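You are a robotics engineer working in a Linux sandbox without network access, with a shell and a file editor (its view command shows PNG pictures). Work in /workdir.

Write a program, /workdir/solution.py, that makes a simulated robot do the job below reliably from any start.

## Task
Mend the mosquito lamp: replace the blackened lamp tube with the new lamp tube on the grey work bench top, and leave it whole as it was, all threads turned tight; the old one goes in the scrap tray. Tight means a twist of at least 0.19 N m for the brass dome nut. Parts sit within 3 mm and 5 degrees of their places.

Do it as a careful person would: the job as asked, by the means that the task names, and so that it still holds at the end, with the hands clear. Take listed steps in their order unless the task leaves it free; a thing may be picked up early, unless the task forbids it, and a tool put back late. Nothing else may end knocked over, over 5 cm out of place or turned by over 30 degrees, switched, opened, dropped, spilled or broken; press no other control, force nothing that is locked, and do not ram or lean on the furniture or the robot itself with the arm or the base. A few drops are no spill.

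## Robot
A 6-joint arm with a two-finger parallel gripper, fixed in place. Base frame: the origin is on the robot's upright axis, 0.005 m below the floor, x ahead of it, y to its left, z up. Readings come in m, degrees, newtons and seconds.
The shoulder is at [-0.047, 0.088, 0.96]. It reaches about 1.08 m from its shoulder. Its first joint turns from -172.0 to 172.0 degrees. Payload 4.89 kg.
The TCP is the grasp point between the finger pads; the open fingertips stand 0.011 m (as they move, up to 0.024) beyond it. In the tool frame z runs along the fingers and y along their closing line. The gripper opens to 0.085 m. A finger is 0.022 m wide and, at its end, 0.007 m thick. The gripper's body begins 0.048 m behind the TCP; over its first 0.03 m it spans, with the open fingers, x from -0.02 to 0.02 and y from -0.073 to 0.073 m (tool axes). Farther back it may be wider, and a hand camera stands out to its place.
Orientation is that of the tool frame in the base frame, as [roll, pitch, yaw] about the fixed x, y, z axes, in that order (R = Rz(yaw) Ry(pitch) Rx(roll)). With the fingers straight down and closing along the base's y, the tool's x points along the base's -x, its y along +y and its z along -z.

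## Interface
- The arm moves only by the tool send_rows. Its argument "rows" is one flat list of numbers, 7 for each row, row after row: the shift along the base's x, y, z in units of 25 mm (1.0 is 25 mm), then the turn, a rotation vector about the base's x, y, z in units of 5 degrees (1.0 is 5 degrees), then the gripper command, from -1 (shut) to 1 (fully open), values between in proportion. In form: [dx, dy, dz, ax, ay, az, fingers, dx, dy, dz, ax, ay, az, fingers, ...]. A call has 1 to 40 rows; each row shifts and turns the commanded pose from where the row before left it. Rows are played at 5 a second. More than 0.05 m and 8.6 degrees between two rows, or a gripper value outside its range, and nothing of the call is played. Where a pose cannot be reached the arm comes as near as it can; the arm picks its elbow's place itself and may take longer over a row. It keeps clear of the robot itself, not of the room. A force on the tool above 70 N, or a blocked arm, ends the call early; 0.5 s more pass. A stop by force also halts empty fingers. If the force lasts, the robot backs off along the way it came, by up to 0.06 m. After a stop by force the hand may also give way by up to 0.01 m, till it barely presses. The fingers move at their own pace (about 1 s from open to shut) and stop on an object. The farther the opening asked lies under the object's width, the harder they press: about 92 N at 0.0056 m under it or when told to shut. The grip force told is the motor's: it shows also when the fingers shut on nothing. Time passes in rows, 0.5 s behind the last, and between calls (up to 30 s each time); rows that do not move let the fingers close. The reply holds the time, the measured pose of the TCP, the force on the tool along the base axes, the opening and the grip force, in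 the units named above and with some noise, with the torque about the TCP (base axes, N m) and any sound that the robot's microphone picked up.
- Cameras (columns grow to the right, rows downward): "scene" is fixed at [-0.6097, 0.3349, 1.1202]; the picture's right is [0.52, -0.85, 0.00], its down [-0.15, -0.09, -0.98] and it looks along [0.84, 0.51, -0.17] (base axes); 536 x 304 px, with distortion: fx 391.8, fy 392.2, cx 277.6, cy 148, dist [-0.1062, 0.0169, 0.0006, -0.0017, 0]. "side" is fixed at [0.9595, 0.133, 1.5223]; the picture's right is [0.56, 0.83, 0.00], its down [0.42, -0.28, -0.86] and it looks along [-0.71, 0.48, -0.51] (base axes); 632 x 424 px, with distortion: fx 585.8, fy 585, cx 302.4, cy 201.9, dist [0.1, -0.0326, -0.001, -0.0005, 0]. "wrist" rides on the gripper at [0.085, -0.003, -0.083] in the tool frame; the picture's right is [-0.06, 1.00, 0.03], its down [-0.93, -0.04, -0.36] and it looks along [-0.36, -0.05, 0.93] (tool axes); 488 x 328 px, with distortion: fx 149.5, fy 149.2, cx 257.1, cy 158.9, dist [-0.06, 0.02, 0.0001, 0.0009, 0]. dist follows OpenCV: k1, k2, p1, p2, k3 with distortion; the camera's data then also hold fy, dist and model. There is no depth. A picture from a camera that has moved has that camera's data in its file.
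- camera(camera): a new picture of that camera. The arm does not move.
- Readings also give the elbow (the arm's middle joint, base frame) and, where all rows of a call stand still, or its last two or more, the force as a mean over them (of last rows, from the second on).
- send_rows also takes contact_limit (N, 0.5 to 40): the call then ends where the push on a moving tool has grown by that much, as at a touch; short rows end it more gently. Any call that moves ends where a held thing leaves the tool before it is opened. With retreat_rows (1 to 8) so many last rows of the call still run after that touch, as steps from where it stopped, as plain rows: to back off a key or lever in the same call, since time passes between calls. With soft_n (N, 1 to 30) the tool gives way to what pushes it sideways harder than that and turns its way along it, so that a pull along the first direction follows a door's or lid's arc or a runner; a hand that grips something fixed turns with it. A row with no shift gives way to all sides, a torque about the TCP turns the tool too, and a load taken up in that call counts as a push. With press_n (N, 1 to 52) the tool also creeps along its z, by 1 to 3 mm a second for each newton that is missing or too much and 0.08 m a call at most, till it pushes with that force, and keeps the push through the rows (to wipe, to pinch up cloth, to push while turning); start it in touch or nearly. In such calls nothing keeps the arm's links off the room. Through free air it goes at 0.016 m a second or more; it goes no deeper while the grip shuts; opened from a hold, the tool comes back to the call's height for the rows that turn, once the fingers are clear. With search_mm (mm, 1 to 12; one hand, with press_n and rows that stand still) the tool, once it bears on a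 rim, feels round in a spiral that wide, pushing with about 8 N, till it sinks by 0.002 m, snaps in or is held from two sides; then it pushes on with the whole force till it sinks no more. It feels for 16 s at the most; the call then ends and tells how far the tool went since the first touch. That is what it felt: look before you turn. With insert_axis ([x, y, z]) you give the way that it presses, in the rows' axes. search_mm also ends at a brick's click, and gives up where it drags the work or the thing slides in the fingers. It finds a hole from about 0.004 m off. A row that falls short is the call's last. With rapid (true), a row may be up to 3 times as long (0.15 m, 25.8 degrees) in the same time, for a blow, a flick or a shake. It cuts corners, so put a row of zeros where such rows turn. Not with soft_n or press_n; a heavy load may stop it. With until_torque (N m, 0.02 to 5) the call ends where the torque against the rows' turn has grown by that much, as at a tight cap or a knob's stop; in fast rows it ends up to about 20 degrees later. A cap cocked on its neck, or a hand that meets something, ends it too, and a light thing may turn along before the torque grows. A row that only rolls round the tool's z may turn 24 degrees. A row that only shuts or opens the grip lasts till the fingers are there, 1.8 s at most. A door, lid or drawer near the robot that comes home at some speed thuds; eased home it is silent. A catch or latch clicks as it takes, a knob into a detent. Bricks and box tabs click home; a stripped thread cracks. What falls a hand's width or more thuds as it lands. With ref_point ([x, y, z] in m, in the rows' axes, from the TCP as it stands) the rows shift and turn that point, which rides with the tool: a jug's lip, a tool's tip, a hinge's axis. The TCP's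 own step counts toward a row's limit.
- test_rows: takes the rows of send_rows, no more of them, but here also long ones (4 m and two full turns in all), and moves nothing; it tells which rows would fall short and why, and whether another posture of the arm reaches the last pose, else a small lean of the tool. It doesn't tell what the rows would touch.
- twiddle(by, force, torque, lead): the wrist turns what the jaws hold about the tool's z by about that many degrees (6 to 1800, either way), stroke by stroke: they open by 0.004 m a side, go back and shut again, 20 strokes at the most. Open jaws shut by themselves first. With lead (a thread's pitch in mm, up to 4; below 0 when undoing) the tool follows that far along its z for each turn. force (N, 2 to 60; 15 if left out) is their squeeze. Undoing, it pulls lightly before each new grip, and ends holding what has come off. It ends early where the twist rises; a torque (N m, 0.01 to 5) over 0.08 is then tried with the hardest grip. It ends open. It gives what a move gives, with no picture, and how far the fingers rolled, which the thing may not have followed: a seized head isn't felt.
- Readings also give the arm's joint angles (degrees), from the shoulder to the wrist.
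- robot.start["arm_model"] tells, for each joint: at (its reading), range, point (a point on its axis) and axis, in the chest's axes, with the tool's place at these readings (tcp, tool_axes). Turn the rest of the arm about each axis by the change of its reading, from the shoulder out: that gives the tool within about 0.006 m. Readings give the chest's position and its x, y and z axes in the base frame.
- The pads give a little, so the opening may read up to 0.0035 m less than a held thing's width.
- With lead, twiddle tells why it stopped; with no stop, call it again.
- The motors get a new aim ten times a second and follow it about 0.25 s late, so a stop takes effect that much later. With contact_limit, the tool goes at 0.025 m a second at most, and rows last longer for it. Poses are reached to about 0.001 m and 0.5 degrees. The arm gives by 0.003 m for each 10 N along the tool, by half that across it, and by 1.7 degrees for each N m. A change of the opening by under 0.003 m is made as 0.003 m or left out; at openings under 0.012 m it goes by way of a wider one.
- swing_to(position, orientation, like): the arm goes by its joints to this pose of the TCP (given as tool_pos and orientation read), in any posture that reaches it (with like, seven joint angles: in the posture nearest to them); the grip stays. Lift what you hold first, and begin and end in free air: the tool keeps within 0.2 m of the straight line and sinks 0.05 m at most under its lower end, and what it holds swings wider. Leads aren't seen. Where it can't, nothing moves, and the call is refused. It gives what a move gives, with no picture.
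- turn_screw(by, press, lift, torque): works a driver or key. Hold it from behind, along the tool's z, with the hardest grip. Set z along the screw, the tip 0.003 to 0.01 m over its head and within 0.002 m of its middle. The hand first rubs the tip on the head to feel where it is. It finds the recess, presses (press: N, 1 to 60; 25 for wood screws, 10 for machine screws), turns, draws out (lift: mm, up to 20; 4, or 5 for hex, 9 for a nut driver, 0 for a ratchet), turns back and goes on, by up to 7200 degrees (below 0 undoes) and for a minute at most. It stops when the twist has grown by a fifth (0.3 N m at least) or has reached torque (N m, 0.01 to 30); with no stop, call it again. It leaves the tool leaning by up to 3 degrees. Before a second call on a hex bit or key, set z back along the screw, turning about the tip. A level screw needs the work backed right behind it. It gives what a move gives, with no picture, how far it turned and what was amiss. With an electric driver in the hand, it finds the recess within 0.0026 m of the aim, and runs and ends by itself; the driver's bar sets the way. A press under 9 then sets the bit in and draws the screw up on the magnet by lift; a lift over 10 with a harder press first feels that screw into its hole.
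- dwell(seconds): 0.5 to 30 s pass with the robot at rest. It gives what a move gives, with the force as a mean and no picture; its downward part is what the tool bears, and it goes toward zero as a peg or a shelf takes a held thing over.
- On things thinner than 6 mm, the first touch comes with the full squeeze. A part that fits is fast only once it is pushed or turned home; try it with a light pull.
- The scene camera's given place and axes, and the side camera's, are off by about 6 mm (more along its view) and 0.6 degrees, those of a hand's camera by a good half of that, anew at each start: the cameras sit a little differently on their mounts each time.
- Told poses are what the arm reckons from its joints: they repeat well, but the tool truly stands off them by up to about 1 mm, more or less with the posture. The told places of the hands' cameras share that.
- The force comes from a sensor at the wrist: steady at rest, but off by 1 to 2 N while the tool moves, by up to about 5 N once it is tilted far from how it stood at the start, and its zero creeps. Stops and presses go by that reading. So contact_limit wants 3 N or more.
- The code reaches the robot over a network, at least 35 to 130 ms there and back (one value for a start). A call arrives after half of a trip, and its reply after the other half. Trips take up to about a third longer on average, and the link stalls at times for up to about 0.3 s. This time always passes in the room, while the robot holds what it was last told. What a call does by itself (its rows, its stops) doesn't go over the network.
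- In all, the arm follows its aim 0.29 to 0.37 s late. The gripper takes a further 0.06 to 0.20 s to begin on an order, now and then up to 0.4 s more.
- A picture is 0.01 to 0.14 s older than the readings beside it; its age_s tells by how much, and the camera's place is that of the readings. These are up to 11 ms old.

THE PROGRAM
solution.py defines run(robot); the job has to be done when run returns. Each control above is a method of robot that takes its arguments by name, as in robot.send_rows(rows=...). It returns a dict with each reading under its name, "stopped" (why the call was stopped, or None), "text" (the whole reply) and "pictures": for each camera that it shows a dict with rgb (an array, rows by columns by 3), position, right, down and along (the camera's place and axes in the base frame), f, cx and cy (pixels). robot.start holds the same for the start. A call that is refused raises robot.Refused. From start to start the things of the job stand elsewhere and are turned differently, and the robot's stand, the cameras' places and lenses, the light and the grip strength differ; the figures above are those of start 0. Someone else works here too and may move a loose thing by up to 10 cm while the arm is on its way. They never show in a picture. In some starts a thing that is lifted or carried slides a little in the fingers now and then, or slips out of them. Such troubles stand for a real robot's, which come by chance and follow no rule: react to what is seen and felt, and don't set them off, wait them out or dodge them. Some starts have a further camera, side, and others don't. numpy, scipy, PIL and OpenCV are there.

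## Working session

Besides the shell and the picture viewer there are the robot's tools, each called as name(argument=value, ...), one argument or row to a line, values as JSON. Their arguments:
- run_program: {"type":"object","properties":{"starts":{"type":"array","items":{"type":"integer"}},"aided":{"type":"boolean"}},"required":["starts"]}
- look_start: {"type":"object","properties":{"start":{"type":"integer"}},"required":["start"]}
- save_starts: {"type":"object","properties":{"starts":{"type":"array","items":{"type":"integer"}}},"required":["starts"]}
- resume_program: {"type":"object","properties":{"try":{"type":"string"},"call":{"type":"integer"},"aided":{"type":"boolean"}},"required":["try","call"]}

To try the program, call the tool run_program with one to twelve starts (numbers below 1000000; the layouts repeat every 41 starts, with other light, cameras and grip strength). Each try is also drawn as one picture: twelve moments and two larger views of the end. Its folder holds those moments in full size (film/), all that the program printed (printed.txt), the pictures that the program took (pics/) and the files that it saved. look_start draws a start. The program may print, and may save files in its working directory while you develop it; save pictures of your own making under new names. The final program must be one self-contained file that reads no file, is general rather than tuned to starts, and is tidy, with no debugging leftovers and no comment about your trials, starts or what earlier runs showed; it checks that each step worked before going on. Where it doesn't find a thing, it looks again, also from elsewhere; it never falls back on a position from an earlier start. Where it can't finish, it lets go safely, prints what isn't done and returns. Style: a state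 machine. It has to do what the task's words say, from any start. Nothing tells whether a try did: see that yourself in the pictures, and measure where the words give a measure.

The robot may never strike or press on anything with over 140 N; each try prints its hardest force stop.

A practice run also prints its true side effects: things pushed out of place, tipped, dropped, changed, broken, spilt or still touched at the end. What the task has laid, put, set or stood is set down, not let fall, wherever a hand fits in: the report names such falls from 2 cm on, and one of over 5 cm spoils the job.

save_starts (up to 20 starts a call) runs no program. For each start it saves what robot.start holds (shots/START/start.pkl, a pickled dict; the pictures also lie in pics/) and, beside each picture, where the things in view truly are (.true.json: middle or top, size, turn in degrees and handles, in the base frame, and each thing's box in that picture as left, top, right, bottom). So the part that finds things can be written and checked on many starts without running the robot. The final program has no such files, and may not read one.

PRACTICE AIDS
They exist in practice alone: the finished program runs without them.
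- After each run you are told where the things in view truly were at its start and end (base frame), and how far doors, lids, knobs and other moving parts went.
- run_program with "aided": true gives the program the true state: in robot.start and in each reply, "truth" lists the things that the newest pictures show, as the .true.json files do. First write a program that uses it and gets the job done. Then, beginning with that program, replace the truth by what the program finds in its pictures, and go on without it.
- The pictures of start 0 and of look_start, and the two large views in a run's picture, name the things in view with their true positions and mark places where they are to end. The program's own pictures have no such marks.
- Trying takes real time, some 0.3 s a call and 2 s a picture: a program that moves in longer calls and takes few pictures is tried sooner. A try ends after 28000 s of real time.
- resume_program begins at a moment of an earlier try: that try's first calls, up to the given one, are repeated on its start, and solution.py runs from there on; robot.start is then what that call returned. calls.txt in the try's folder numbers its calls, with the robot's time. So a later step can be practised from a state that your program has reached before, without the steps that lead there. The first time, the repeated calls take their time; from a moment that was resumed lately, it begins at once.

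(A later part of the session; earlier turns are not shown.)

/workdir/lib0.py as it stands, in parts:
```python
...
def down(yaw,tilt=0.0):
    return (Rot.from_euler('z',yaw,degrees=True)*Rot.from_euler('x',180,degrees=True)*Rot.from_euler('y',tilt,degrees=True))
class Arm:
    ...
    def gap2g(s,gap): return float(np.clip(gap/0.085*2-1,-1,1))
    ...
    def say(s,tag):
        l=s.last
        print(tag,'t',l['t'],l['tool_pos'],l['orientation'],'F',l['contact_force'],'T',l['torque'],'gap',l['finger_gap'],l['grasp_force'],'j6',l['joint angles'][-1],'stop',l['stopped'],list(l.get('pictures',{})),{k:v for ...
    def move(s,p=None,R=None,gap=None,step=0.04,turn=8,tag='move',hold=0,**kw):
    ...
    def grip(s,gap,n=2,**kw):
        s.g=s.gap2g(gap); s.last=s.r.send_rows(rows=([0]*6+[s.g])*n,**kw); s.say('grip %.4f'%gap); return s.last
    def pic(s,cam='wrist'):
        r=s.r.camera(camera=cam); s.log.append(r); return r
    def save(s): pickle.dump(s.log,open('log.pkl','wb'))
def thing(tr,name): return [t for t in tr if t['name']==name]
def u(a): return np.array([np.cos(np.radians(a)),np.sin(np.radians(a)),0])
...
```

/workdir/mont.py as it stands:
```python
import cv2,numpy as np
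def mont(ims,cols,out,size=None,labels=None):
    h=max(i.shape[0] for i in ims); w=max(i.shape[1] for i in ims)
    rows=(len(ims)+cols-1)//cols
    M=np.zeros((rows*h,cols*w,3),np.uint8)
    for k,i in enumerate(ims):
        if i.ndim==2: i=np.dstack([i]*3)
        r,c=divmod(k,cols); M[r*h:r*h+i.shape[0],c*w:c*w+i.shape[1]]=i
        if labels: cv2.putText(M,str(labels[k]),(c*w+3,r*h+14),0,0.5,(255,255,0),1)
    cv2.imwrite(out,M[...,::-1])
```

View /workdir/v/a.png

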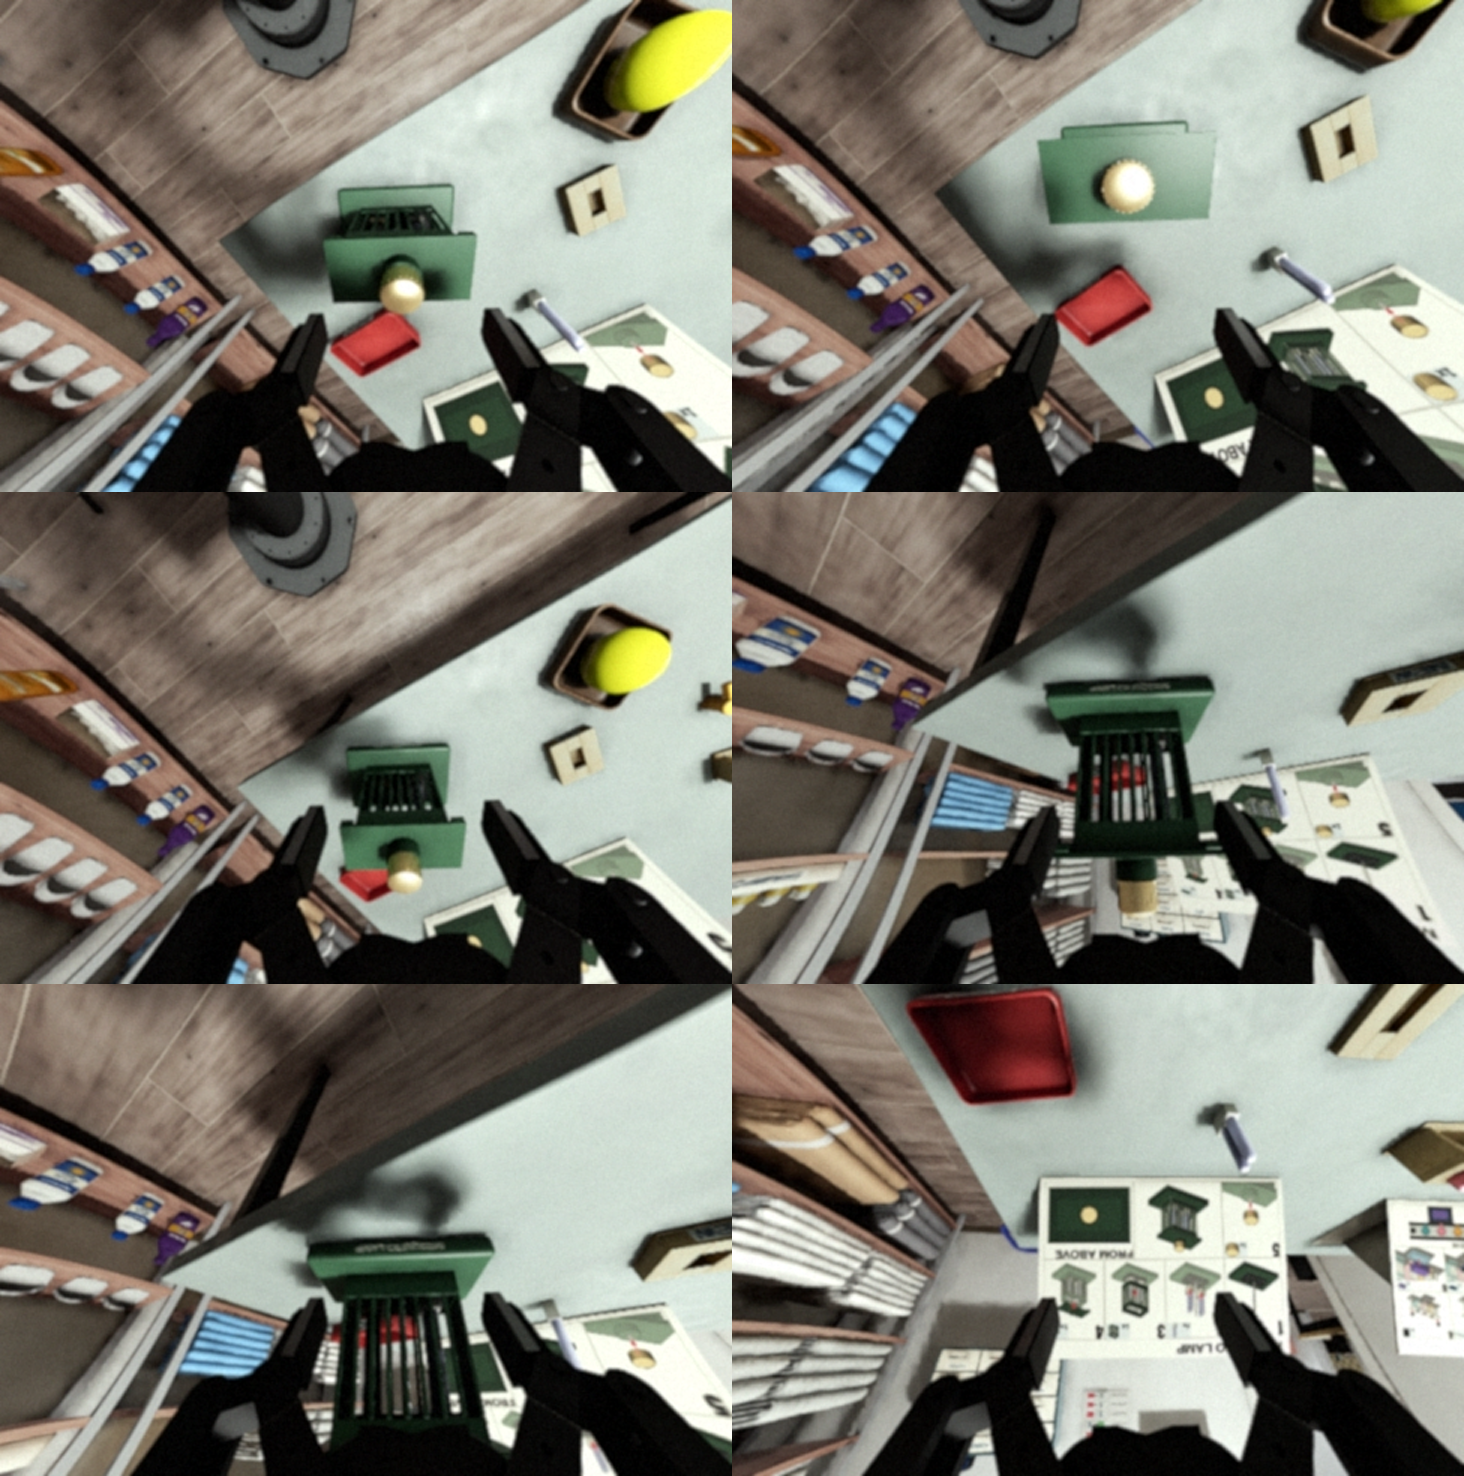

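View /workdir/v/b.png

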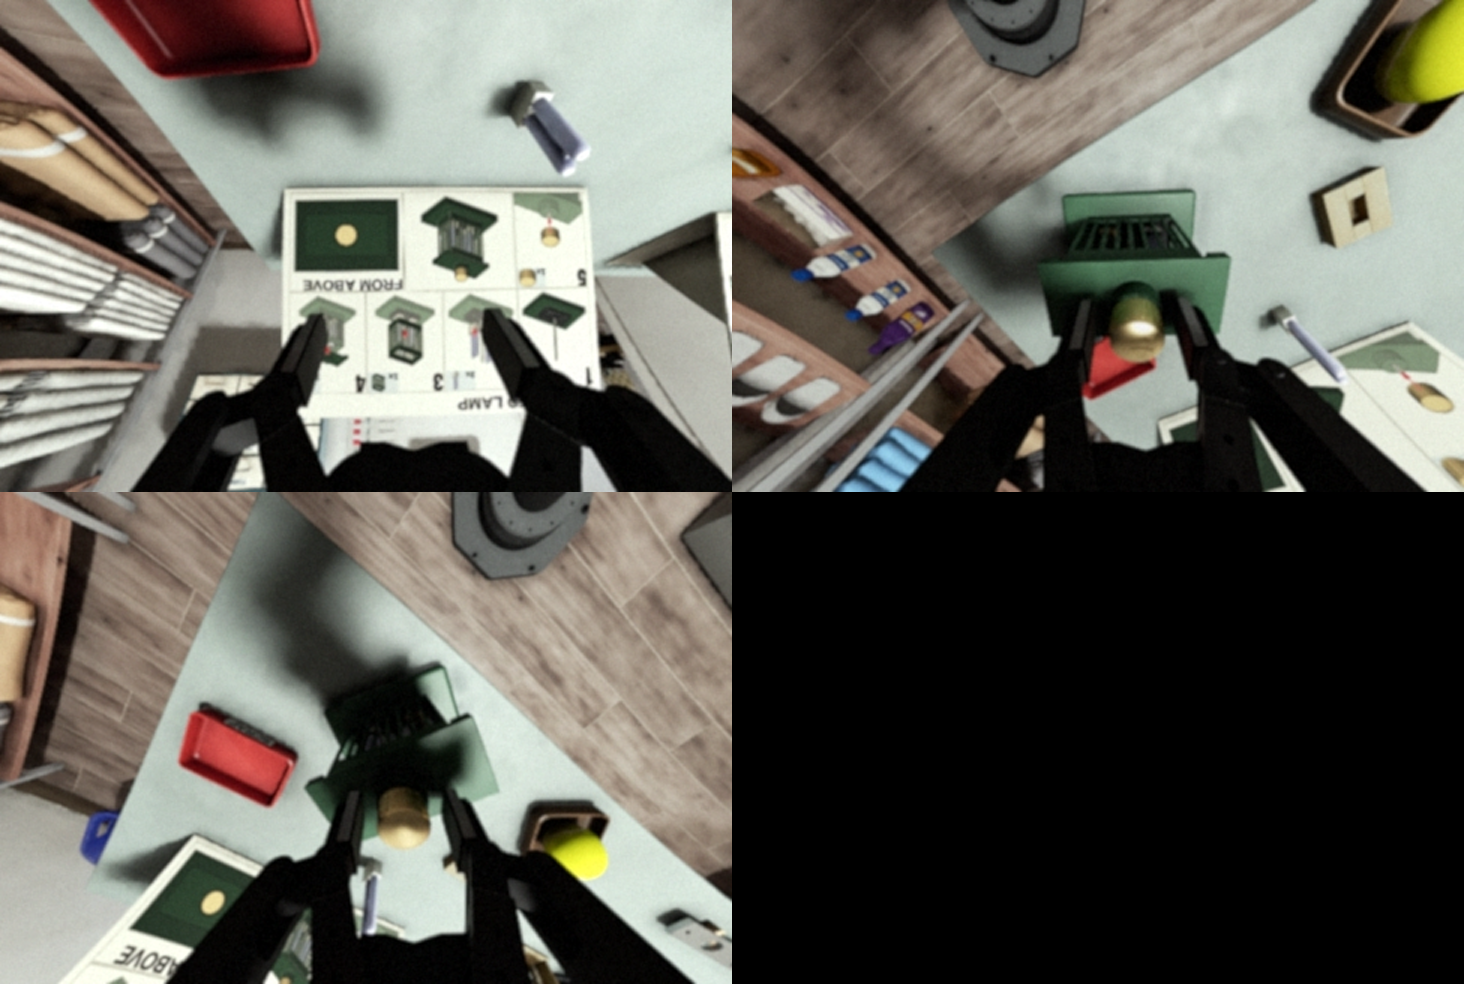

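```bash
cd /workdir; cat > e2.py <<'E'
def tt(A,*names):
    r=A.pic()
    for t in r['truth']:
        if any(n in t['name'] for n in names): print('     ',t['name'],t.get('centre'),t['yaw'],t.get('tilt'),t.get('foot_top_z'))
def run(robot):
    A=Arm(robot); tr=robot.start['truth']
    b=thing(tr,'mosquito lamp base')[0]; c=np.array(b['centre']); c[2]=b['foot_top_z'][0]; yaw=b['yaw']
    A.move(c+Z*0.25,down(100),gap=0.045)
    A.move(c+Z*0.170,down(100),hold=2); tt(A,'nut','base')
    A.grip(0.0,3); tt(A,'nut','base')
    A.grip(0.0,5,press_n=25)
    y=100
    for k in range(6):
        y+=3; A.move(R=down(y),press_n=25,turn=1.5)
    tt(A,'nut','base')
    for k in range(4):
        y+=10; A.move(R=down(y),press_n=25,turn=3)
    tt(A,'nut','base')
    A.grip(0.0,8,press_n=2)
    for k in range(3):
        y+=85; A.move(R=down(y),press_n=2,turn=8); tt(A,'nut','base')
    for j in range(3):
        A.grip(0.04,1)
        A.move(R=down(260),turn=20); A.move(R=down(100),turn=20); y=100
        A.grip(0.024,1)
        for k in range(3):
            y+=105; A.move(R=down(y),press_n=2,turn=8); tt(A,'nut','base')
    A.move(A.p+Z*0.02,step=0.005); tt(A,'nut','base')
    A.save()
E
sed -i "s/'truth','arm_model')/'truth','arm_model',\"joints allow a turn about the tool's z of\")/" lib0.py
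sed -i 's/turn=20/turn=8/g' e2.py
cat lib0.py e2.py > solution.py
```

```text
(no output)
```

run_program(
  starts=[0],
  aided=true,
)

```text
start 0: the program ran to its end; ended at 104 s after 57 calls; force stops 0; side effects: mz nut is still touched; picture: runs/003_start0/film.png
truly, at the start (base frame, m): mosquito lamp base middle [0.078, 0.703, 0.825], turned -35.0 degrees; lamp tube middle [-0.016, 0.925, 0.793], turned 175.0 degrees; lamp tube middle [0.059, 0.716, 0.812], turned -35.0 degrees; lamp cage middle [0.078, 0.703, 0.819], turned -35.0 degrees; lamp roof middle [0.078, 0.703, 0.88], turned -35.0 degrees; brass dome nut middle [0.078, 0.703, 0.903], turned 88.0 degrees; blackened lamp tube middle [0.096, 0.69, 0.812], turned -35.0 degrees; scrap tray top [0.222, 0.839, 0.749], turned 0.0 degrees
truly, at the end (base frame, m): mosquito lamp base middle [0.078, 0.703, 0.843], turned -35.0 degrees; lamp tube middle [-0.016, 0.925, 0.793], turned 175.0 degrees; lamp tube middle [0.06, 0.716, 0.831], turned -35.0 degrees; lamp cage middle [0.078, 0.703, 0.838], turned -35.0 degrees; lamp roof middle [0.079, 0.703, 0.899], turned -35.0 degrees; brass dome nut middle [0.078, 0.703, 0.925], turned -97.0 degrees; blackened lamp tube middle [0.097, 0.69, 0.831], turned -35.0 degrees; scrap tray top [0.222, 0.839, 0.749], turned 0.0 degrees; scrap tray middle [0.222, 0.839, 0.758], turned 0.0 degrees; tennis ball middle [-0.208, 0.721, 0.782], turned -59.0 degrees; brown lost property dish middle [-0.208, 0.721, 0.758], turned -59.0 degrees; lamp leaflet middle [0.054, 1.12, 0.872], turned -3.0 degrees
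 [-0.04, -0.04, -0.04] gap 0.0267 24.3 j6 52.2 stop None [] {}
      mosquito lamp base [0.078, 0.703, 0.825] -35.0 0 [0.745, 0.904]
      brass dome nut [0.078, 0.703, 0.905] 99.0 0 [0.895, 0.915]
move t 75.5 [0.078, 0.703, 0.9171] [179.7, -0.1, -50.1] F [-0.1, 0.5, 2.6] T [-0.09, -0.03, -0.05] gap 0.0267 24.5 j6 -52.4 stop None [] {}
      mosquito lamp base [0.078, 0.703, 0.825] -35.0 0 [0.745, 0.904]
      brass dome nut [0.078, 0.703, 0.905] -157.0 0 [0.895, 0.916]
move t 79.0 [0.078, 0.703, 0.9173] [-180.0, 0.3, 55.1] F [-0.1, -0.2, 3.1] T [0.09, 0.0, -0.05] gap 0.0267 25.4 j6 -157.6 stop None [] {}
      mosquito lamp base [0.078, 0.703, 0.825] -35.0 0 [0.745, 0.904]
      brass dome nut [0.078, 0.703, 0.906] -52.0 0 [0.895, 0.916]
grip 0.0400 t 80.4 [0.078, 0.703, 0.9161] [-180.0, 0.3, 55.1] F [-0.4, -0.1, 0.4] T [0.03, -0.07, -0.02] gap 0.0405 0.2 j6 -157.6 stop None [] {'mean force': [-0.49, -0.03, 0.99]}
move t 85.0 [0.0783, 0.7028, 0.9164] [-179.9, -0.1, -100.0] F [-0.3, -0.1, 0.2] T [0.03, -0.05, -0.01] gap 0.0405 0.1 j6 -2.4 stop None [] {}
move t 90.0 [0.0779, 0.7029, 0.9165] [-179.9, -0.1, 100.1] F [-0.3, -0.1, 0.2] T [0.02, -0.06, -0.03] gap 0.0405 0.1 j6 157.4 stop None [] {}
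grip 0.0240 t 91.5 [0.078, 0.7029, 0.9166] [-179.9, -0.1, 100.1] F [-0.1, -0.2, 0.0] T [0.03, -0.05, -0.03] gap 0.0267 22.9 j6 157.4 stop None [] {'mean force': [-0.17, -0.12, 0.25]}
move t 95.0 [0.0781, 0.7027, 0.917] [-180.0, 0.1, -155.3] F [-0.3, 0.4, 2.5] T [-0.02, -0.04, -0.04] gap 0.0267 22.4 j6 52.9 stop None [] {}
      mosquito lamp base [0.078, 0.703, 0.825] -35.0 0 [0.745, 0.904]
      brass dome nut [0.078, 0.703, 0.906] 53.0 0 [0.896, 0.916]
move t 98.5 [0.078, 0.7027, 0.9173] [180.0, 0.0, -49.8] F [-0.5, 0.4, 1.0] T [0.03, -0.1, -0.03] gap 0.0267 22.3 j6 -52.7 stop None [] {}
      mosquito lamp base [0.078, 0.703, 0.825] -35.0 0 [0.745, 0.904]
      brass dome nut [0.078, 0.703, 0.906] 158.0 0 [0.896, 0.917]
move t 102.0 [0.078, 0.7029, 0.9174] [179.9, 0.0, 55.3] F [0.0, 0.1, 2.9] T [-0.02, 0.0, -0.05] gap 0.0267 21.8 j6 -157.7 stop None [] {}
      mosquito lamp base [0.078, 0.703, 0.825] -35.0 0 [0.745, 0.904]
      brass dome nut [0.078, 0.703, 0.907] -97.0 0 [0.896, 0.917]
move t 103.8 [0.0786, 0.7032, 0.9363] [179.9, 0.0, 55.1] F [-0.2, -0.2, -12.3] T [0.07, -0.02, -0.03] gap 0.0267 22.1 j6 -157.6 stop None [] {}
      mosquito lamp base [0.078, 0.703, 0.843] -35.0 0 [0.764, 0.923]
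      brass dome nut [0.078, 0.703, 0.925] -97.0 0 [0.915, 0.936]
```

```bash
cd /workdir; cat runs/003*/printed.txt; tail -3 runs/003*/calls.txt
```

```text
move t 2.7 [0.077, 0.7026, 0.9948] [-179.8, 0.0, 100.1] F [-0.1, -0.2, 0.4] T [0.05, 0.0, -0.02] gap 0.0453 0.1 j6 157.5 stop None [] {}
move t 4.2 [0.0781, 0.7031, 0.9153] [179.7, 0.0, 100.1] F [-0.4, -0.1, 0.0] T [0.02, -0.06, -0.02] gap 0.0453 0.0 j6 157.6 stop None [] {'mean force': [-0.36, 0.21, -0.26]}
      mosquito lamp base [0.078, 0.703, 0.825] -35.0 0 [0.745, 0.904]
      brass dome nut [0.078, 0.703, 0.903] 88.0 0 [0.893, 0.913]
grip 0.0000 t 6.6 [0.0779, 0.7031, 0.9155] [179.8, 0.0, 100.1] F [-1.2, 0.1, 0.5] T [0.0, -0.05, 0.0] gap 0.0267 92.0 j6 157.5 stop None [] {'mean force': [-1.01, -0.15, 0.39]}
      mosquito lamp base [0.078, 0.703, 0.825] -35.0 0 [0.745, 0.904]
      brass dome nut [0.078, 0.703, 0.903] 88.0 0 [0.893, 0.913]
grip 0.0000 t 8.3 [0.078, 0.7031, 0.9156] [-180.0, -0.1, 100.1] F [-1.4, -5.1, 24.4] T [-0.21, 0.17, 0.02] gap 0.0267 91.3 j6 157.4 stop None [] {'mean force': [-1.28, -3.91, 19.79]}
move t 9.4 [0.078, 0.7031, 0.9156] [-179.9, -0.1, 102.8] F [-0.8, -5.3, 24.3] T [-0.13, 0.36, -0.04] gap 0.0267 91.4 j6 154.7 stop None [] {}
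move t 10.7 [0.078, 0.7031, 0.9156] [-180.0, 0.0, 105.6] F [-0.5, -4.7, 24.6] T [-0.26, 0.41, -0.05] gap 0.0267 91.4 j6 151.9 stop None [] {}
move t 12.0 [0.078, 0.7031, 0.9156] [180.0, -0.1, 109.3] F [-0.7, -5.6, 24.5] T [-0.06, 0.21, -0.03] gap 0.0267 91.4 j6 148.3 stop None [] {}
move t 13.1 [0.078, 0.7031, 0.9156] [180.0, -0.1, 112.1] F [-2.5, -2.7, 24.2] T [-0.07, 0.15, -0.04] gap 0.0267 92.0 j6 145.4 stop None [] {}
move t 14.2 [0.078, 0.7031, 0.9156] [-180.0, -0.1, 114.9] F [-2.5, -3.0, 26.3] T [-0.09, 0.18, -0.05] gap 0.0267 91.7 j6 142.7 stop None [] {}
move t 15.5 [0.078, 0.7031, 0.9156] [180.0, -0.1, 117.9] F [-2.9, -2.8, 26.3] T [-0.13, 0.09, -0.05] gap 0.0267 91.3 j6 139.6 stop None [] {}
      mosquito lamp base [0.078, 0.703, 0.825] -35.0 0 [0.745, 0.904]
      brass dome nut [0.078, 0.703, 0.903] 105.0 0 [0.893, 0.913]
move t 17.0 [0.078, 0.703, 0.9156] [-180.0, 0.0, 128.0] F [-2.0, -1.8, 24.2] T [-0.25, 0.37, -0.03] gap 0.0267 91.4 j6 129.5 stop None [] {}
move t 18.5 [0.0779, 0.703, 0.9156] [179.9, 0.1, 138.0] F [-2.5, -2.7, 26.0] T [-0.2, 0.34, -0.03] gap 0.0267 91.2 j6 119.5 stop None [] {}
move t 20.0 [0.0779, 0.703, 0.9157] [179.8, 0.2, 148.1] F [-1.7, -6.2, 24.5] T [0.01, 0.18, -0.04] gap 0.0267 91.6 j6 109.5 stop None [] {}
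move t 21.5 [0.0779, 0.703, 0.9157] [179.8, 0.1, 157.8] F [-2.2, -5.6, 24.9] T [-0.19, -0.17, -0.02] gap 0.0267 91.5 j6 99.8 stop None [] {}
      mosquito lamp base [0.078, 0.703, 0.825] -35.0 0 [0.745, 0.904]
      brass dome nut [0.078, 0.703, 0.903] 145.0 0 [0.893, 0.914]
grip 0.0000 t 23.9 [0.0779, 0.703, 0.9157] [179.9, 0.1, 157.9] F [-0.6, -0.3, 3.0] T [0.06, -0.2, -0.01] gap 0.0267 91.4 j6 99.7 stop None [] {'mean force': [-0.7, -1.07, 5.07]}
move t 26.8 [0.0781, 0.703, 0.9158] [180.0, 0.1, -116.7] F [-0.4, 0.1, 1.0] T [0.04, -0.08, -0.05] gap 0.0267 92.0 j6 14.2 stop None [] {}
      mosquito lamp base [0.078, 0.703, 0.825] -35.0 0 [0.745, 0.904]
      brass dome nut [0.078, 0.703, 0.904] -130.0 0 [0.893, 0.914]
move t 29.7 [0.0782, 0.703, 0.9161] [-180.0, 0.0, -31.8] F [0.0, 0.2, 3.0] T [-0.04, -0.05, -0.04] gap 0.0267 91.5 j6 -70.7 stop None [] {}
      mosquito lamp base [0.078, 0.703, 0.825] -35.0 0 [0.745, 0.904]
      brass dome nut [0.078, 0.703, 0.904] -45.0 0 [0.893, 0.914]
move t 32.7 [0.0782, 0.7032, 0.9163] [179.9, 0.0, 52.8] F [-0.3, 0.1, 3.0] T [0.0, -0.04, -0.05] gap 0.0267 91.8 j6 -155.2 stop None [] {}
      mosquito lamp base [0.078, 0.703, 0.825] -35.0 0 [0.745, 0.904]
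      brass dome nut [0.078, 0.703, 0.904] 40.0 0 [0.894, 0.914]
grip 0.0400 t 34.0 [0.0782, 0.7032, 0.9153] [179.9, 0.0, 52.9] F [-0.1, 0.4, 0.4] T [-0.04, -0.02, -0.01] gap 0.0399 0.0 j6 -155.3 stop None [] {'mean force': [-0.03, 0.07, 0.86]}
move t 38.7 [0.0783, 0.7026, 0.9155] [-179.8, 0.1, -100.0] F [-0.5, -0.2, 0.1] T [0.03, -0.09, -0.02] gap 0.0399 0.1 j6 -2.4 stop None [] {}
move t 43.4 [0.0786, 0.7027, 0.9155] [179.8, -0.1, 99.8] F [-0.1, 0.1, -0.1] T [-0.01, -0.04, -0.01] gap 0.0405 0.1 j6 157.8 stop None [] {}
grip 0.0240 t 44.9 [0.0782, 0.7025, 0.9156] [-179.8, 0.1, 99.8] F [-2.7, -1.7, 0.3] T [-0.08, 0.12, 0.0] gap 0.0267 23.7 j6 157.7 stop None [] {'mean force': [-1.53, -0.66, 0.15]}
move t 48.4 [0.0786, 0.7032, 0.9161] [-179.9, -0.4, -154.7] F [-0.3, 0.6, 2.7] T [0.0, -0.07, -0.03] gap 0.0267 24.0 j6 52.1 stop None [] {}
      mosquito lamp base [0.078, 0.703, 0.825] -35.0 0 [0.745, 0.904]
      brass dome nut [0.078, 0.703, 0.904] 145.0 0 [0.894, 0.915]
move t 52.0 [0.0776, 0.7033, 0.9164] [179.7, 0.1, -49.9] F [-1.5, 3.2, 2.5] T [-0.02, 0.01, -0.04] gap 0.0267 23.9 j6 -52.7 stop None [] {}
      mosquito lamp base [0.078, 0.703, 0.825] -35.0 0 [0.745, 0.904]
      brass dome nut [0.078, 0.703, 0.905] -110.0 0 [0.894, 0.915]
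move t 55.5 [0.0778, 0.7024, 0.9165] [-179.9, 0.3, 54.9] F [-3.1, -1.1, 0.8] T [-0.18, -0.16, -0.04] gap 0.0267 23.1 j6 -157.4 stop None [] {}
      mosquito lamp base [0.078, 0.703, 0.825] -35.0 0 [0.745, 0.904]
      brass dome nut [0.078, 0.703, 0.905] -6.0 0 [0.895, 0.915]
grip 0.0400 t 56.9 [0.0786, 0.7031, 0.9165] [-179.9, 0.3, 54.4] F [-0.6, 0.1, 0.2] T [-0.02, -0.08, -0.03] gap 0.0405 0.0 j6 -157.0 stop None [] {'mean force': [-0.9, -0.08, 0.09]}
move t 61.6 [0.0785, 0.703, 0.9161] [-179.7, -0.2, -99.6] F [-0.1, 0.2, 0.5] T [-0.02, -0.03, -0.02] gap 0.0408 0.0 j6 -2.8 stop None [] {}
move t 66.5 [0.0784, 0.703, 0.9162] [179.9, 0.0, 99.7] F [-0.4, 0.2, -0.4] T [-0.02, -0.06, -0.02] gap 0.0408 0.0 j6 157.8 stop None [] {}
grip 0.0240 t 68.4 [0.0781, 0.703, 0.9161] [179.9, 0.0, 99.7] F [-0.6, 0.4, -0.1] T [-0.03, -0.08, -0.01] gap 0.0267 25.9 j6 157.8 stop None [] {'mean force': [-0.75, 0.14, -0.11]}
move t 71.9 [0.0782, 0.703, 0.9164] [-180.0, -0.2, -154.7] F [-0.2, 0.3, 2.7] T [-0.04, -0.04, -0.04] gap 0.0267 24.3 j6 52.2 stop None [] {}
      mosquito lamp base [0.078, 0.703, 0.825] -35.0 0 [0.745, 0.904]
      brass dome nut [0.078, 0.703, 0.905] 99.0 0 [0.895, 0.915]
move t 75.5 [0.078, 0.703, 0.9171] [179.7, -0.1, -50.1] F [-0.1, 0.5, 2.6] T [-0.09, -0.03, -0.05] gap 0.0267 24.5 j6 -52.4 stop None [] {}
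      mosquito lamp base [0.078, 0.703, 0.825] -35.0 0 [0.745, 0.904]
      brass dome nut [0.078, 0.703, 0.905] -157.0 0 [0.895, 0.916]
move t 79.0 [0.078, 0.703, 0.9173] [-180.0, 0.3, 55.1] F [-0.1, -0.2, 3.1] T [0.09, 0.0, -0.05] gap 0.0267 25.4 j6 -157.6 stop None [] {}
      mosquito lamp base [0.078, 0.703, 0.825] -35.0 0 [0.745, 0.904]
      brass dome nut [0.078, 0.703, 0.906] -52.0 0 [0.895, 0.916]
grip 0.0400 t 80.4 [0.078, 0.703, 0.9161] [-180.0, 0.3, 55.1] F [-0.4, -0.1, 0.4] T [0.03, -0.07, -0.02] gap 0.0405 0.2 j6 -157.6 stop None [] {'mean force': [-0.49, -0.03, 0.99]}
move t 85.0 [0.0783, 0.7028, 0.9164] [-179.9, -0.1, -100.0] F [-0.3, -0.1, 0.2] T [0.03, -0.05, -0.01] gap 0.0405 0.1 j6 -2.4 stop None [] {}
move t 90.0 [0.0779, 0.7029, 0.9165] [-179.9, -0.1, 100.1] F [-0.3, -0.1, 0.2] T [0.02, -0.06, -0.03] gap 0.0405 0.1 j6 157.4 stop None [] {}
grip 0.0240 t 91.5 [0.078, 0.7029, 0.9166] [-179.9, -0.1, 100.1] F [-0.1, -0.2, 0.0] T [0.03, -0.05, -0.03] gap 0.0267 22.9 j6 157.4 stop None [] {'mean force': [-0.17, -0.12, 0.25]}
move t 95.0 [0.0781, 0.7027, 0.917] [-180.0, 0.1, -155.3] F [-0.3, 0.4, 2.5] T [-0.02, -0.04, -0.04] gap 0.0267 22.4 j6 52.9 stop None [] {}
      mosquito lamp base [0.078, 0.703, 0.825] -35.0 0 [0.745, 0.904]
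      brass dome nut [0.078, 0.703, 0.906] 53.0 0 [0.896, 0.916]
move t 98.5 [0.078, 0.7027, 0.9173] [180.0, 0.0, -49.8] F [-0.5, 0.4, 1.0] T [0.03, -0.1, -0.03] gap 0.0267 22.3 j6 -52.7 stop None [] {}
      mosquito lamp base [0.078, 0.703, 0.825] -35.0 0 [0.745, 0.904]
      brass dome nut [0.078, 0.703, 0.906] 158.0 0 [0.896, 0.917]
move t 102.0 [0.078, 0.7029, 0.9174] [179.9, 0.0, 55.3] F [0.0, 0.1, 2.9] T [-0.02, 0.0, -0.05] gap 0.0267 21.8 j6 -157.7 stop None [] {}
      mosquito lamp base [0.078, 0.703, 0.825] -35.0 0 [0.745, 0.904]
      brass dome nut [0.078, 0.703, 0.907] -97.0 0 [0.896, 0.917]
move t 103.8 [0.0786, 0.7032, 0.9363] [179.9, 0.0, 55.1] F [-0.2, -0.2, -12.3] T [0.07, -0.02, -0.03] gap 0.0267 22.1 j6 -157.6 stop None [] {}
      mosquito lamp base [0.078, 0.703, 0.843] -35.0 0 [0.764, 0.923]
      brass dome nut [0.078, 0.703, 0.925] -97.0 0 [0.915, 0.936]
55 102.1 s camera
56 103.8 s send_rows
57 103.8 s camera
```

```bash
cd /workdir; cat >> lib0.py <<'E'
def tt(A,*names,cam='wrist'):
    r=A.pic(cam)
    for t in r['truth']:
        if any(n in t['name'] for n in names): print('     ',t['name'],t.get('centre'),t['yaw'],t.get('tilt'),t.get('foot_top_z'))
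E
cat > e3.py <<'E'
def run(robot):
    A=Arm(robot); c=np.array([0.078,0.703,0.745]); yaw=-35; ex=u(yaw); ey=u(yaw+90)
    A.g=A.gap2g(0.024)
    off=False
    for j in range(6):
        A.grip(0.04,1)
        A.move(R=down(260)); A.move(R=down(100)); y=100
        A.grip(0.024,1)
        for k in range(3):
            y+=105; A.move(R=down(y),press_n=2,turn=8)
            p=A.p; A.move(p+Z*0.002,hold=2)
            if A.last['mean force'][2]>-1.5: off=True; break
            A.move(p)
        if off: break
    tt(A,'nut')
    A.move(A.p+Z*0.03,step=0.005); tt(A,'nut','base')
    A.move(R=down(yaw+270))
    pn=np.array([-0.05,0.62,0.745])
    pn=c-ex*0.13+ey*0.02
    A.move(pn+Z*0.21); tt(A,'nut'); A.move(pn+Z*0.04); tt(A,'nut')
    A.move(pn+Z*0.01,contact_limit=4,step=0.002); tt(A,'nut'); A.grip(0.045,1)
    A.move(pn+Z*0.21,gap=0.085); 
    A.move(c+Z*0.19); tt(A,'nut','roof')
    A.move(c+Z*0.185+ey*0.07); tt(A,'nut','roof')
    A.move(c+Z*0.14-ey*0.07+Z*0.06);A.move(c+Z*0.14-ey*0.05,down(yaw+270,-40)); tt(A)
    A.move(c+Z*0.2-ey*0.07,down(yaw+270))
    A.move(c+Z*0.19,gap=0.045);A.move(c+Z*0.162); A.grip(0.024,1); tt(A,'roof')
    A.move(c+Z*0.167,hold=2);  A.move(c+Z*0.23,step=0.01,hold=2); tt(A,'roof'); tt(A,cam='side')
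    pr=np.array([0.07,0.86,0.745])
    A.move(pr+Z*0.23); A.move(pr+Z*0.05);tt(A,'roof'); A.move(pr+Z*0.01,contact_limit=4,step=0.002); tt(A,'roof'); A.grip(0.085,1)
    A.move(pr+Z*0.2); A.move(c+Z*0.19); tt(A,'cage'); A.move(c+Z*0.18+ey*0.07); tt(A,'cage')
    A.move(c+Z*0.19,down(yaw+180)); tt(A,'cage');
    A.save()
E
cat lib0.py e3.py > solution.py
```

```text
(no output)
```

resume_program(
  try="003_start0",
  call=55,
  aided=true,
)

```text
start 0: the program ran to its end; ended at 222 s after 73 calls; force stops 0; side effects: none; picture: runs/004_start0/film.png
truly, at the start (base frame, m): mosquito lamp base middle [0.078, 0.703, 0.825], turned -35.0 degrees; lamp tube middle [-0.016, 0.925, 0.793], turned 175.0 degrees; lamp tube middle [0.059, 0.716, 0.812], turned -35.0 degrees; lamp cage middle [0.078, 0.703, 0.819], turned -35.0 degrees; lamp roof middle [0.078, 0.703, 0.88], turned -35.0 degrees; brass dome nut middle [0.078, 0.703, 0.903], turned 88.0 degrees; blackened lamp tube middle [0.096, 0.69, 0.812], turned -35.0 degrees; scrap tray top [0.222, 0.839, 0.749], turned 0.0 degrees
truly, at the end (base frame, m): mosquito lamp base middle [0.078, 0.703, 0.825], turned -35.0 degrees; lamp tube middle [-0.016, 0.925, 0.793], turned 175.0 degrees; lamp tube middle [0.059, 0.716, 0.812], turned -35.0 degrees; lamp cage middle [0.078, 0.703, 0.819], turned -35.0 degrees; lamp roof middle [0.07, 0.86, 0.757], turned -35.0 degrees; brass dome nut middle [-0.017, 0.795, 0.755], turned -54.0 degrees; blackened lamp tube middle [0.096, 0.69, 0.812], turned -35.0 degrees; scrap tray top [0.222, 0.839, 0.749], turned 0.0 degrees; scrap tray middle [0.222, 0.839, 0.758], turned 0.0 degrees; tennis ball middle [-0.208, 0.721, 0.782], turned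 -59.0 degrees; brown lost property dish middle [-0.208, 0.721, 0.758], turned -59.0 degrees; lamp leaflet middle [0.054, 1.12, 0.872], turned -3.0 degrees
, 0.0, 0.5] T [-0.01, -0.06, -0.02] gap 0.0453 0.0 j6 22.6 stop None [] {}
grip 0.0240 t 203.1 [0.0776, 0.7032, 0.9071] [-179.8, -0.1, -125.0] F [-0.2, 0.0, 0.6] T [-0.01, -0.04, -0.01] gap 0.0312 87.8 j6 22.6 stop None [] {'mean force': [-0.31, 0.11, 0.67]}
      lamp roof [0.078, 0.703, 0.88] -35.0 0 [0.868, 0.892]
move t 204.5 [0.0786, 0.7029, 0.9116] [-179.8, -0.1, -125.0] F [-0.3, 0.0, -0.3] T [0.0, -0.03, 0.0] gap 0.0312 88.2 j6 22.5 stop None [] {'mean force': [-0.78, 0.11, -0.33]}
move t 207.0 [0.0783, 0.7027, 0.9755] [-179.8, -0.1, -125.0] F [-0.1, -0.2, -0.4] T [0.02, -0.03, -0.01] gap 0.0312 88.1 j6 22.6 stop None [] {'mean force': [-0.16, 0.04, -0.15]}
      lamp roof [0.078, 0.703, 0.948] -35.0 0 [0.936, 0.96]
move t 208.6 [0.0694, 0.8602, 0.9743] [-179.8, -0.1, -125.0] F [-0.4, 0.0, -0.5] T [0.03, -0.1, -0.02] gap 0.0312 87.7 j6 25.5 stop None [] {}
move t 210.2 [0.07, 0.8603, 0.795] [-179.8, -0.1, -125.0] F [-0.2, 0.0, 0.0] T [0.0, -0.05, -0.01] gap 0.0312 88.2 j6 25.4 stop None [] {}
      lamp roof [0.07, 0.86, 0.768] -35.0 0 [0.756, 0.779]
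move t 212.7 [0.07, 0.8602, 0.7841] [-179.8, -0.1, -125.0] F [0.0, 0.0, 1.5] T [-0.15, -0.15, 0.0] gap 0.0312 87.7 j6 25.4 stop stopped in row 9: the force on the tool changed by as much as was asked; the commanded pose now lies on the row's line, as far along as the tool got [] {'stopped in row 9': "the force on the tool changed by as much as was asked; the commanded pose now lies on the row's line, as far along as the tool got"}
      lamp roof [0.07, 0.86, 0.757] -35.0 0 [0.745, 0.768]
grip 0.0850 t 214.4 [0.0701, 0.8602, 0.7841] [-179.8, -0.1, -125.0] F [-0.4, 0.1, 0.2] T [-0.02, -0.07, -0.02] gap 0.0852 0.1 j6 25.4 stop None [] {'mean force': [-0.26, 0.3, 0.21]}
move t 216.1 [0.0699, 0.8601, 0.9446] [-179.8, -0.1, -125.0] F [-0.2, 0.2, -0.1] T [-0.01, -0.05, -0.03] gap 0.0852 0.1 j6 25.4 stop None [] {}
move t 217.6 [0.0781, 0.7028, 0.9358] [-179.9, 0.1, -125.0] F [-0.4, 0.1, 0.1] T [-0.02, -0.05, -0.01] gap 0.0852 0.1 j6 22.5 stop None [] {}
      lamp cage [0.078, 0.703, 0.819] -35.0 0 [0.765, 0.874]
move t 218.8 [0.1178, 0.76, 0.9242] [-179.8, -0.2, -125.0] F [-0.3, 0.0, 0.1] T [0.02, -0.06, -0.01] gap 0.0852 0.1 j6 20.6 stop None [] {}
      lamp cage [0.078, 0.703, 0.819] -35.0 0 [0.765, 0.874]
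move t 221.9 [0.0781, 0.7028, 0.9355] [179.9, 0.1, 144.7] F [-0.1, 0.5, 0.3] T [-0.07, -0.02, -0.01] gap 0.0852 0.1 j6 112.9 stop None [] {}
      lamp cage [0.078, 0.703, 0.819] -35.0 0 [0.765, 0.874]
```

```bash
cd /workdir; cut -c1-170 runs/004*/printed.txt | head -48; tail -3 runs/004*/calls.txt
cat > show.py <<'E'
import pickle,cv2,sys,glob
from mont import *
L=pickle.load(open(glob.glob(f'runs/{sys.argv[1]}*/log.pkl')[0],'rb'))
idx=eval(sys.argv[2]) if len(sys.argv)>2 else range(len(L))
crop=eval(sys.argv[3]) if len(sys.argv)>3 else (130,30,390,270)
sc=float(sys.argv[4]) if len(sys.argv)>4 else 1.6
ims=[];lab=[]
for i in idx:
    l=L[i]
    if 'wrist' in l['pictures']:
        ims.append(cv2.resize(l['pictures']['wrist']['rgb'][crop[1]:crop[3],crop[0]:crop[2]],None,fx=sc,fy=sc,interpolation=cv2.INTER_CUBIC)); lab.append(i)
mont(ims,max(1,min(len(ims),int(1700//ims[0].shape[1]))),'v/a.png',labels=lab)
E
python3 show.py 004
```

```text
grip 0.0400 t 103.4 [0.0781, 0.7029, 0.9167] [179.9, 0.0, 54.8] F [0.0, 0.1, 0.2] T [-0.01, -0.02, -0.02] gap 0.0405 0.6 j6 -157.2 stop None [] {'mean force': [-0.2, -0.0
move t 108.1 [0.0784, 0.7033, 0.9169] [-179.8, 0.1, -99.7] F [-0.4, -0.2, 0.0] T [0.05, -0.07, -0.02] gap 0.0405 0.1 j6 -2.7 stop None [] {}
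move t 113.0 [0.0784, 0.7029, 0.917] [179.8, 0.0, 100.0] F [-0.4, 0.3, -0.1] T [-0.05, -0.09, -0.03] gap 0.0405 0.1 j6 157.6 stop None [] {}
grip 0.0240 t 114.5 [0.0781, 0.7029, 0.9171] [179.9, 0.0, 100.0] F [-0.4, 0.0, 0.2] T [0.01, -0.08, -0.04] gap 0.0267 22.3 j6 157.6 stop None [] {'mean force': [-0.71, 0.
move t 118.0 [0.078, 0.703, 0.9171] [179.9, 0.1, -155.0] F [-0.2, 0.3, 0.4] T [0.01, -0.05, -0.04] gap 0.0267 22.0 j6 52.6 stop None [] {}
move t 119.3 [0.078, 0.703, 0.9171] [179.9, 0.1, -155.0] F [-0.1, -0.2, -3.1] T [0.03, -0.03, -0.01] gap 0.0267 22.4 j6 52.6 stop None [] {'mean force': [-0.04, 0.11, -2.
move t 120.2 [0.078, 0.703, 0.9171] [-180.0, 0.1, -155.0] F [-0.4, -0.4, -3.4] T [0.04, -0.09, -0.02] gap 0.0267 22.2 j6 52.6 stop None [] {'mean force': [-0.07, -0.25, -
move t 123.7 [0.0779, 0.703, 0.9174] [180.0, 0.0, -50.0] F [-0.4, 0.4, 0.3] T [0.01, -0.08, -0.04] gap 0.0267 21.5 j6 -52.5 stop None [] {}
move t 125.0 [0.0779, 0.703, 0.9174] [180.0, 0.0, -50.0] F [-0.3, 0.0, -3.0] T [0.02, -0.07, -0.01] gap 0.0267 22.2 j6 -52.5 stop None [] {'mean force': [-0.2, 0.35, -2.4
move t 125.9 [0.0779, 0.703, 0.9174] [180.0, 0.0, -50.0] F [-0.2, -0.2, -2.9] T [0.01, -0.06, 0.0] gap 0.0267 22.2 j6 -52.5 stop None [] {'mean force': [-0.26, 0.0, -2.91
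move t 129.4 [0.0781, 0.7029, 0.9177] [179.9, 0.0, 55.1] F [-0.5, 0.0, 2.9] T [-0.02, -0.09, -0.05] gap 0.0267 22.4 j6 -157.5 stop None [] {}
move t 130.7 [0.0781, 0.7029, 0.9177] [179.9, 0.0, 55.0] F [-0.2, 0.1, -2.6] T [0.01, -0.05, 0.0] gap 0.0267 22.3 j6 -157.4 stop None [] {'mean force': [-0.11, 0.35, -2.2
move t 131.6 [0.0781, 0.7029, 0.9177] [179.9, 0.0, 55.0] F [0.0, -0.4, -3.0] T [0.03, -0.02, 0.0] gap 0.0267 22.2 j6 -157.4 stop None [] {'mean force': [-0.17, -0.11, -2.
grip 0.0400 t 133.1 [0.0779, 0.7029, 0.9189] [179.9, 0.0, 55.0] F [-0.4, -0.2, 0.0] T [0.03, -0.08, -0.02] gap 0.0405 0.0 j6 -157.4 stop None [] {'mean force': [-0.39, -0
move t 137.8 [0.0782, 0.7031, 0.9189] [-179.9, 0.2, -100.0] F [0.0, -0.2, 0.2] T [0.03, -0.02, 0.0] gap 0.0405 0.0 j6 -2.4 stop None [] {}
move t 142.5 [0.078, 0.703, 0.9188] [179.9, -0.1, 99.9] F [-0.2, 0.3, 0.2] T [-0.02, -0.05, -0.02] gap 0.0405 0.0 j6 157.6 stop None [] {}
grip 0.0240 t 144.0 [0.0779, 0.7029, 0.9189] [179.9, -0.1, 100.0] F [-0.1, 0.3, 0.2] T [-0.03, -0.04, -0.02] gap 0.0267 22.0 j6 157.6 stop None [] {'mean force': [-0.19, 
move t 147.5 [0.0779, 0.703, 0.9192] [180.0, 0.1, -155.0] F [0.0, 0.4, 0.4] T [0.01, -0.05, -0.06] gap 0.0267 21.2 j6 52.6 stop None [] {}
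move t 148.8 [0.0779, 0.703, 0.9192] [180.0, 0.0, -155.0] F [0.0, -0.2, -2.3] T [0.05, -0.03, -0.01] gap 0.0267 21.5 j6 52.6 stop None [] {'mean force': [0.02, 0.1, -2.18
move t 149.7 [0.0779, 0.703, 0.9192] [180.0, 0.0, -155.0] F [0.0, -0.3, -2.9] T [0.03, -0.03, 0.0] gap 0.0267 21.8 j6 52.6 stop None [] {'mean force': [-0.02, -0.28, -2.8
move t 153.1 [0.078, 0.7029, 0.9195] [-180.0, -0.1, -50.0] F [-0.3, 0.0, 2.8] T [-0.01, -0.06, -0.05] gap 0.0267 21.4 j6 -52.4 stop None [] {}
move t 154.4 [0.078, 0.7029, 0.9195] [-180.0, -0.1, -50.0] F [-0.5, 0.0, -2.7] T [0.03, -0.1, -0.01] gap 0.0267 21.7 j6 -52.5 stop None [] {'mean force': [-0.28, 0.48, -2
move t 155.3 [0.078, 0.7029, 0.9195] [-180.0, -0.1, -50.0] F [-0.3, 0.2, -2.9] T [-0.02, -0.08, -0.01] gap 0.0267 21.9 j6 -52.4 stop None [] {'mean force': [-0.35, 0.06, 
move t 158.8 [0.078, 0.7029, 0.9197] [179.9, 0.0, 54.9] F [-0.2, 0.1, 0.6] T [0.03, -0.06, -0.03] gap 0.0267 21.2 j6 -157.3 stop None [] {}
move t 160.1 [0.078, 0.7029, 0.9197] [179.9, 0.0, 54.9] F [0.0, -0.1, -2.7] T [0.04, -0.05, 0.0] gap 0.0267 22.0 j6 -157.3 stop None [] {'mean force': [-0.01, 0.25, -2.25
move t 161.0 [0.078, 0.7029, 0.9197] [179.9, 0.0, 54.9] F [-0.1, -0.1, -2.5] T [0.0, -0.05, 0.01] gap 0.0267 22.0 j6 -157.3 stop None [] {'mean force': [-0.07, -0.03, -2.
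grip 0.0400 t 162.3 [0.0779, 0.703, 0.9208] [179.9, 0.0, 54.9] F [-0.4, 0.1, 0.3] T [-0.02, -0.09, -0.02] gap 0.0405 0.1 j6 -157.3 stop None [] {'mean force': [-0.29, 0.0
move t 167.0 [0.0782, 0.703, 0.9212] [-179.9, 0.1, -99.8] F [-0.5, 0.0, 0.2] T [0.0, -0.08, -0.01] gap 0.0405 0.3 j6 -2.6 stop None [] {}
move t 171.9 [0.0781, 0.7032, 0.9213] [-179.9, 0.1, 99.8] F [-0.4, -0.3, -0.2] T [0.04, -0.08, -0.01] gap 0.0405 0.0 j6 157.7 stop None [] {}
grip 0.0240 t 173.4 [0.0782, 0.7033, 0.9215] [-179.9, 0.1, 99.9] F [0.0, 0.0, 0.2] T [0.01, -0.02, -0.01] gap 0.0267 27.7 j6 157.7 stop None [] {'mean force': [-0.33, -0.
move t 176.9 [0.0784, 0.703, 0.9216] [-179.8, -0.1, -154.8] F [-0.8, 0.2, 1.1] T [0.0, -0.13, -0.01] gap 0.0267 28.4 j6 52.4 stop None [] {}
move t 178.2 [0.0784, 0.7031, 0.9227] [-179.8, -0.1, -154.9] F [-0.5, 0.0, -0.1] T [0.0, -0.09, -0.01] gap 0.0267 27.7 j6 52.5 stop None [] {'mean force': [-0.71, -0.06, 
      brass dome nut [0.078, 0.703, 0.91] -83.0 0 [0.899, 0.92]
move t 180.3 [0.0782, 0.7029, 0.9534] [-179.8, -0.1, -154.9] F [-0.1, 0.2, -0.1] T [-0.02, -0.04, -0.02] gap 0.0267 28.4 j6 52.5 stop None [] {}
      mosquito lamp base [0.078, 0.703, 0.825] -35.0 0 [0.745, 0.904]
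      brass dome nut [0.078, 0.703, 0.94] -83.0 0 [0.93, 0.95]
move t 181.9 [0.0786, 0.7033, 0.953] [179.9, -0.1, -125.0] F [-0.6, 0.0, -0.4] T [0.02, -0.09, -0.01] gap 0.0267 28.1 j6 22.4 stop None [] {}
move t 183.4 [-0.0173, 0.7934, 0.9546] [179.9, -0.1, -125.0] F [0.1, 0.0, -0.1] T [0.01, -0.01, -0.01] gap 0.0267 28.2 j6 30.9 stop None [] {}
      brass dome nut [-0.018, 0.794, 0.941] -54.0 0 [0.931, 0.952]
      thumb nut [-0.376, 0.817, 0.756] 51.0 0 [0.745, 0.767]
move t 185.1 [-0.0169, 0.7941, 0.7851] [179.9, -0.1, -125.0] F [-0.2, 0.1, 0.0] T [-0.03, -0.06, 0.0] gap 0.0267 27.6 j6 30.8 stop None [] {}
      brass dome nut [-0.017, 0.794, 0.772] -54.0 0 [0.762, 0.782]
      thumb nut [-0.441, 0.825, 0.756] 14.0 0 [0.745, 0.767]
move t 188.1 [-0.0168, 0.7943, 0.7688] [179.9, -0.1, -125.0] F [-0.4, 0.2, 0.6] T [-0.01, -0.07, -0.03] gap 0.0267 27.9 j6 30.8 stop stopped in row 12: the force on the t
      brass dome nut [-0.017, 0.795, 0.756] -54.0 0 [0.745, 0.766]
      thumb nut [-0.441, 0.825, 0.756] 14.0 0 [0.745, 0.767]
grip 0.0450 t 189.4 [-0.0168, 0.7943, 0.7688] [179.9, -0.1, -125.0] F [-0.4, 0.2, 0.5] T [-0.02, -0.08, -0.02] gap 0.0456 0.2 j6 30.8 stop None [] {'mean force': [-0.37, 
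move t 191.1 [-0.0161, 0.7932, 0.9546] [179.9, -0.1, -125.0] F [-0.8, 0.1, 0.0] T [-0.02, -0.12, -0.03] gap 0.0852 0.0 j6 30.8 stop None [] {}
126 218.8 s camera
127 221.9 s send_rows
128 221.9 s camera
```

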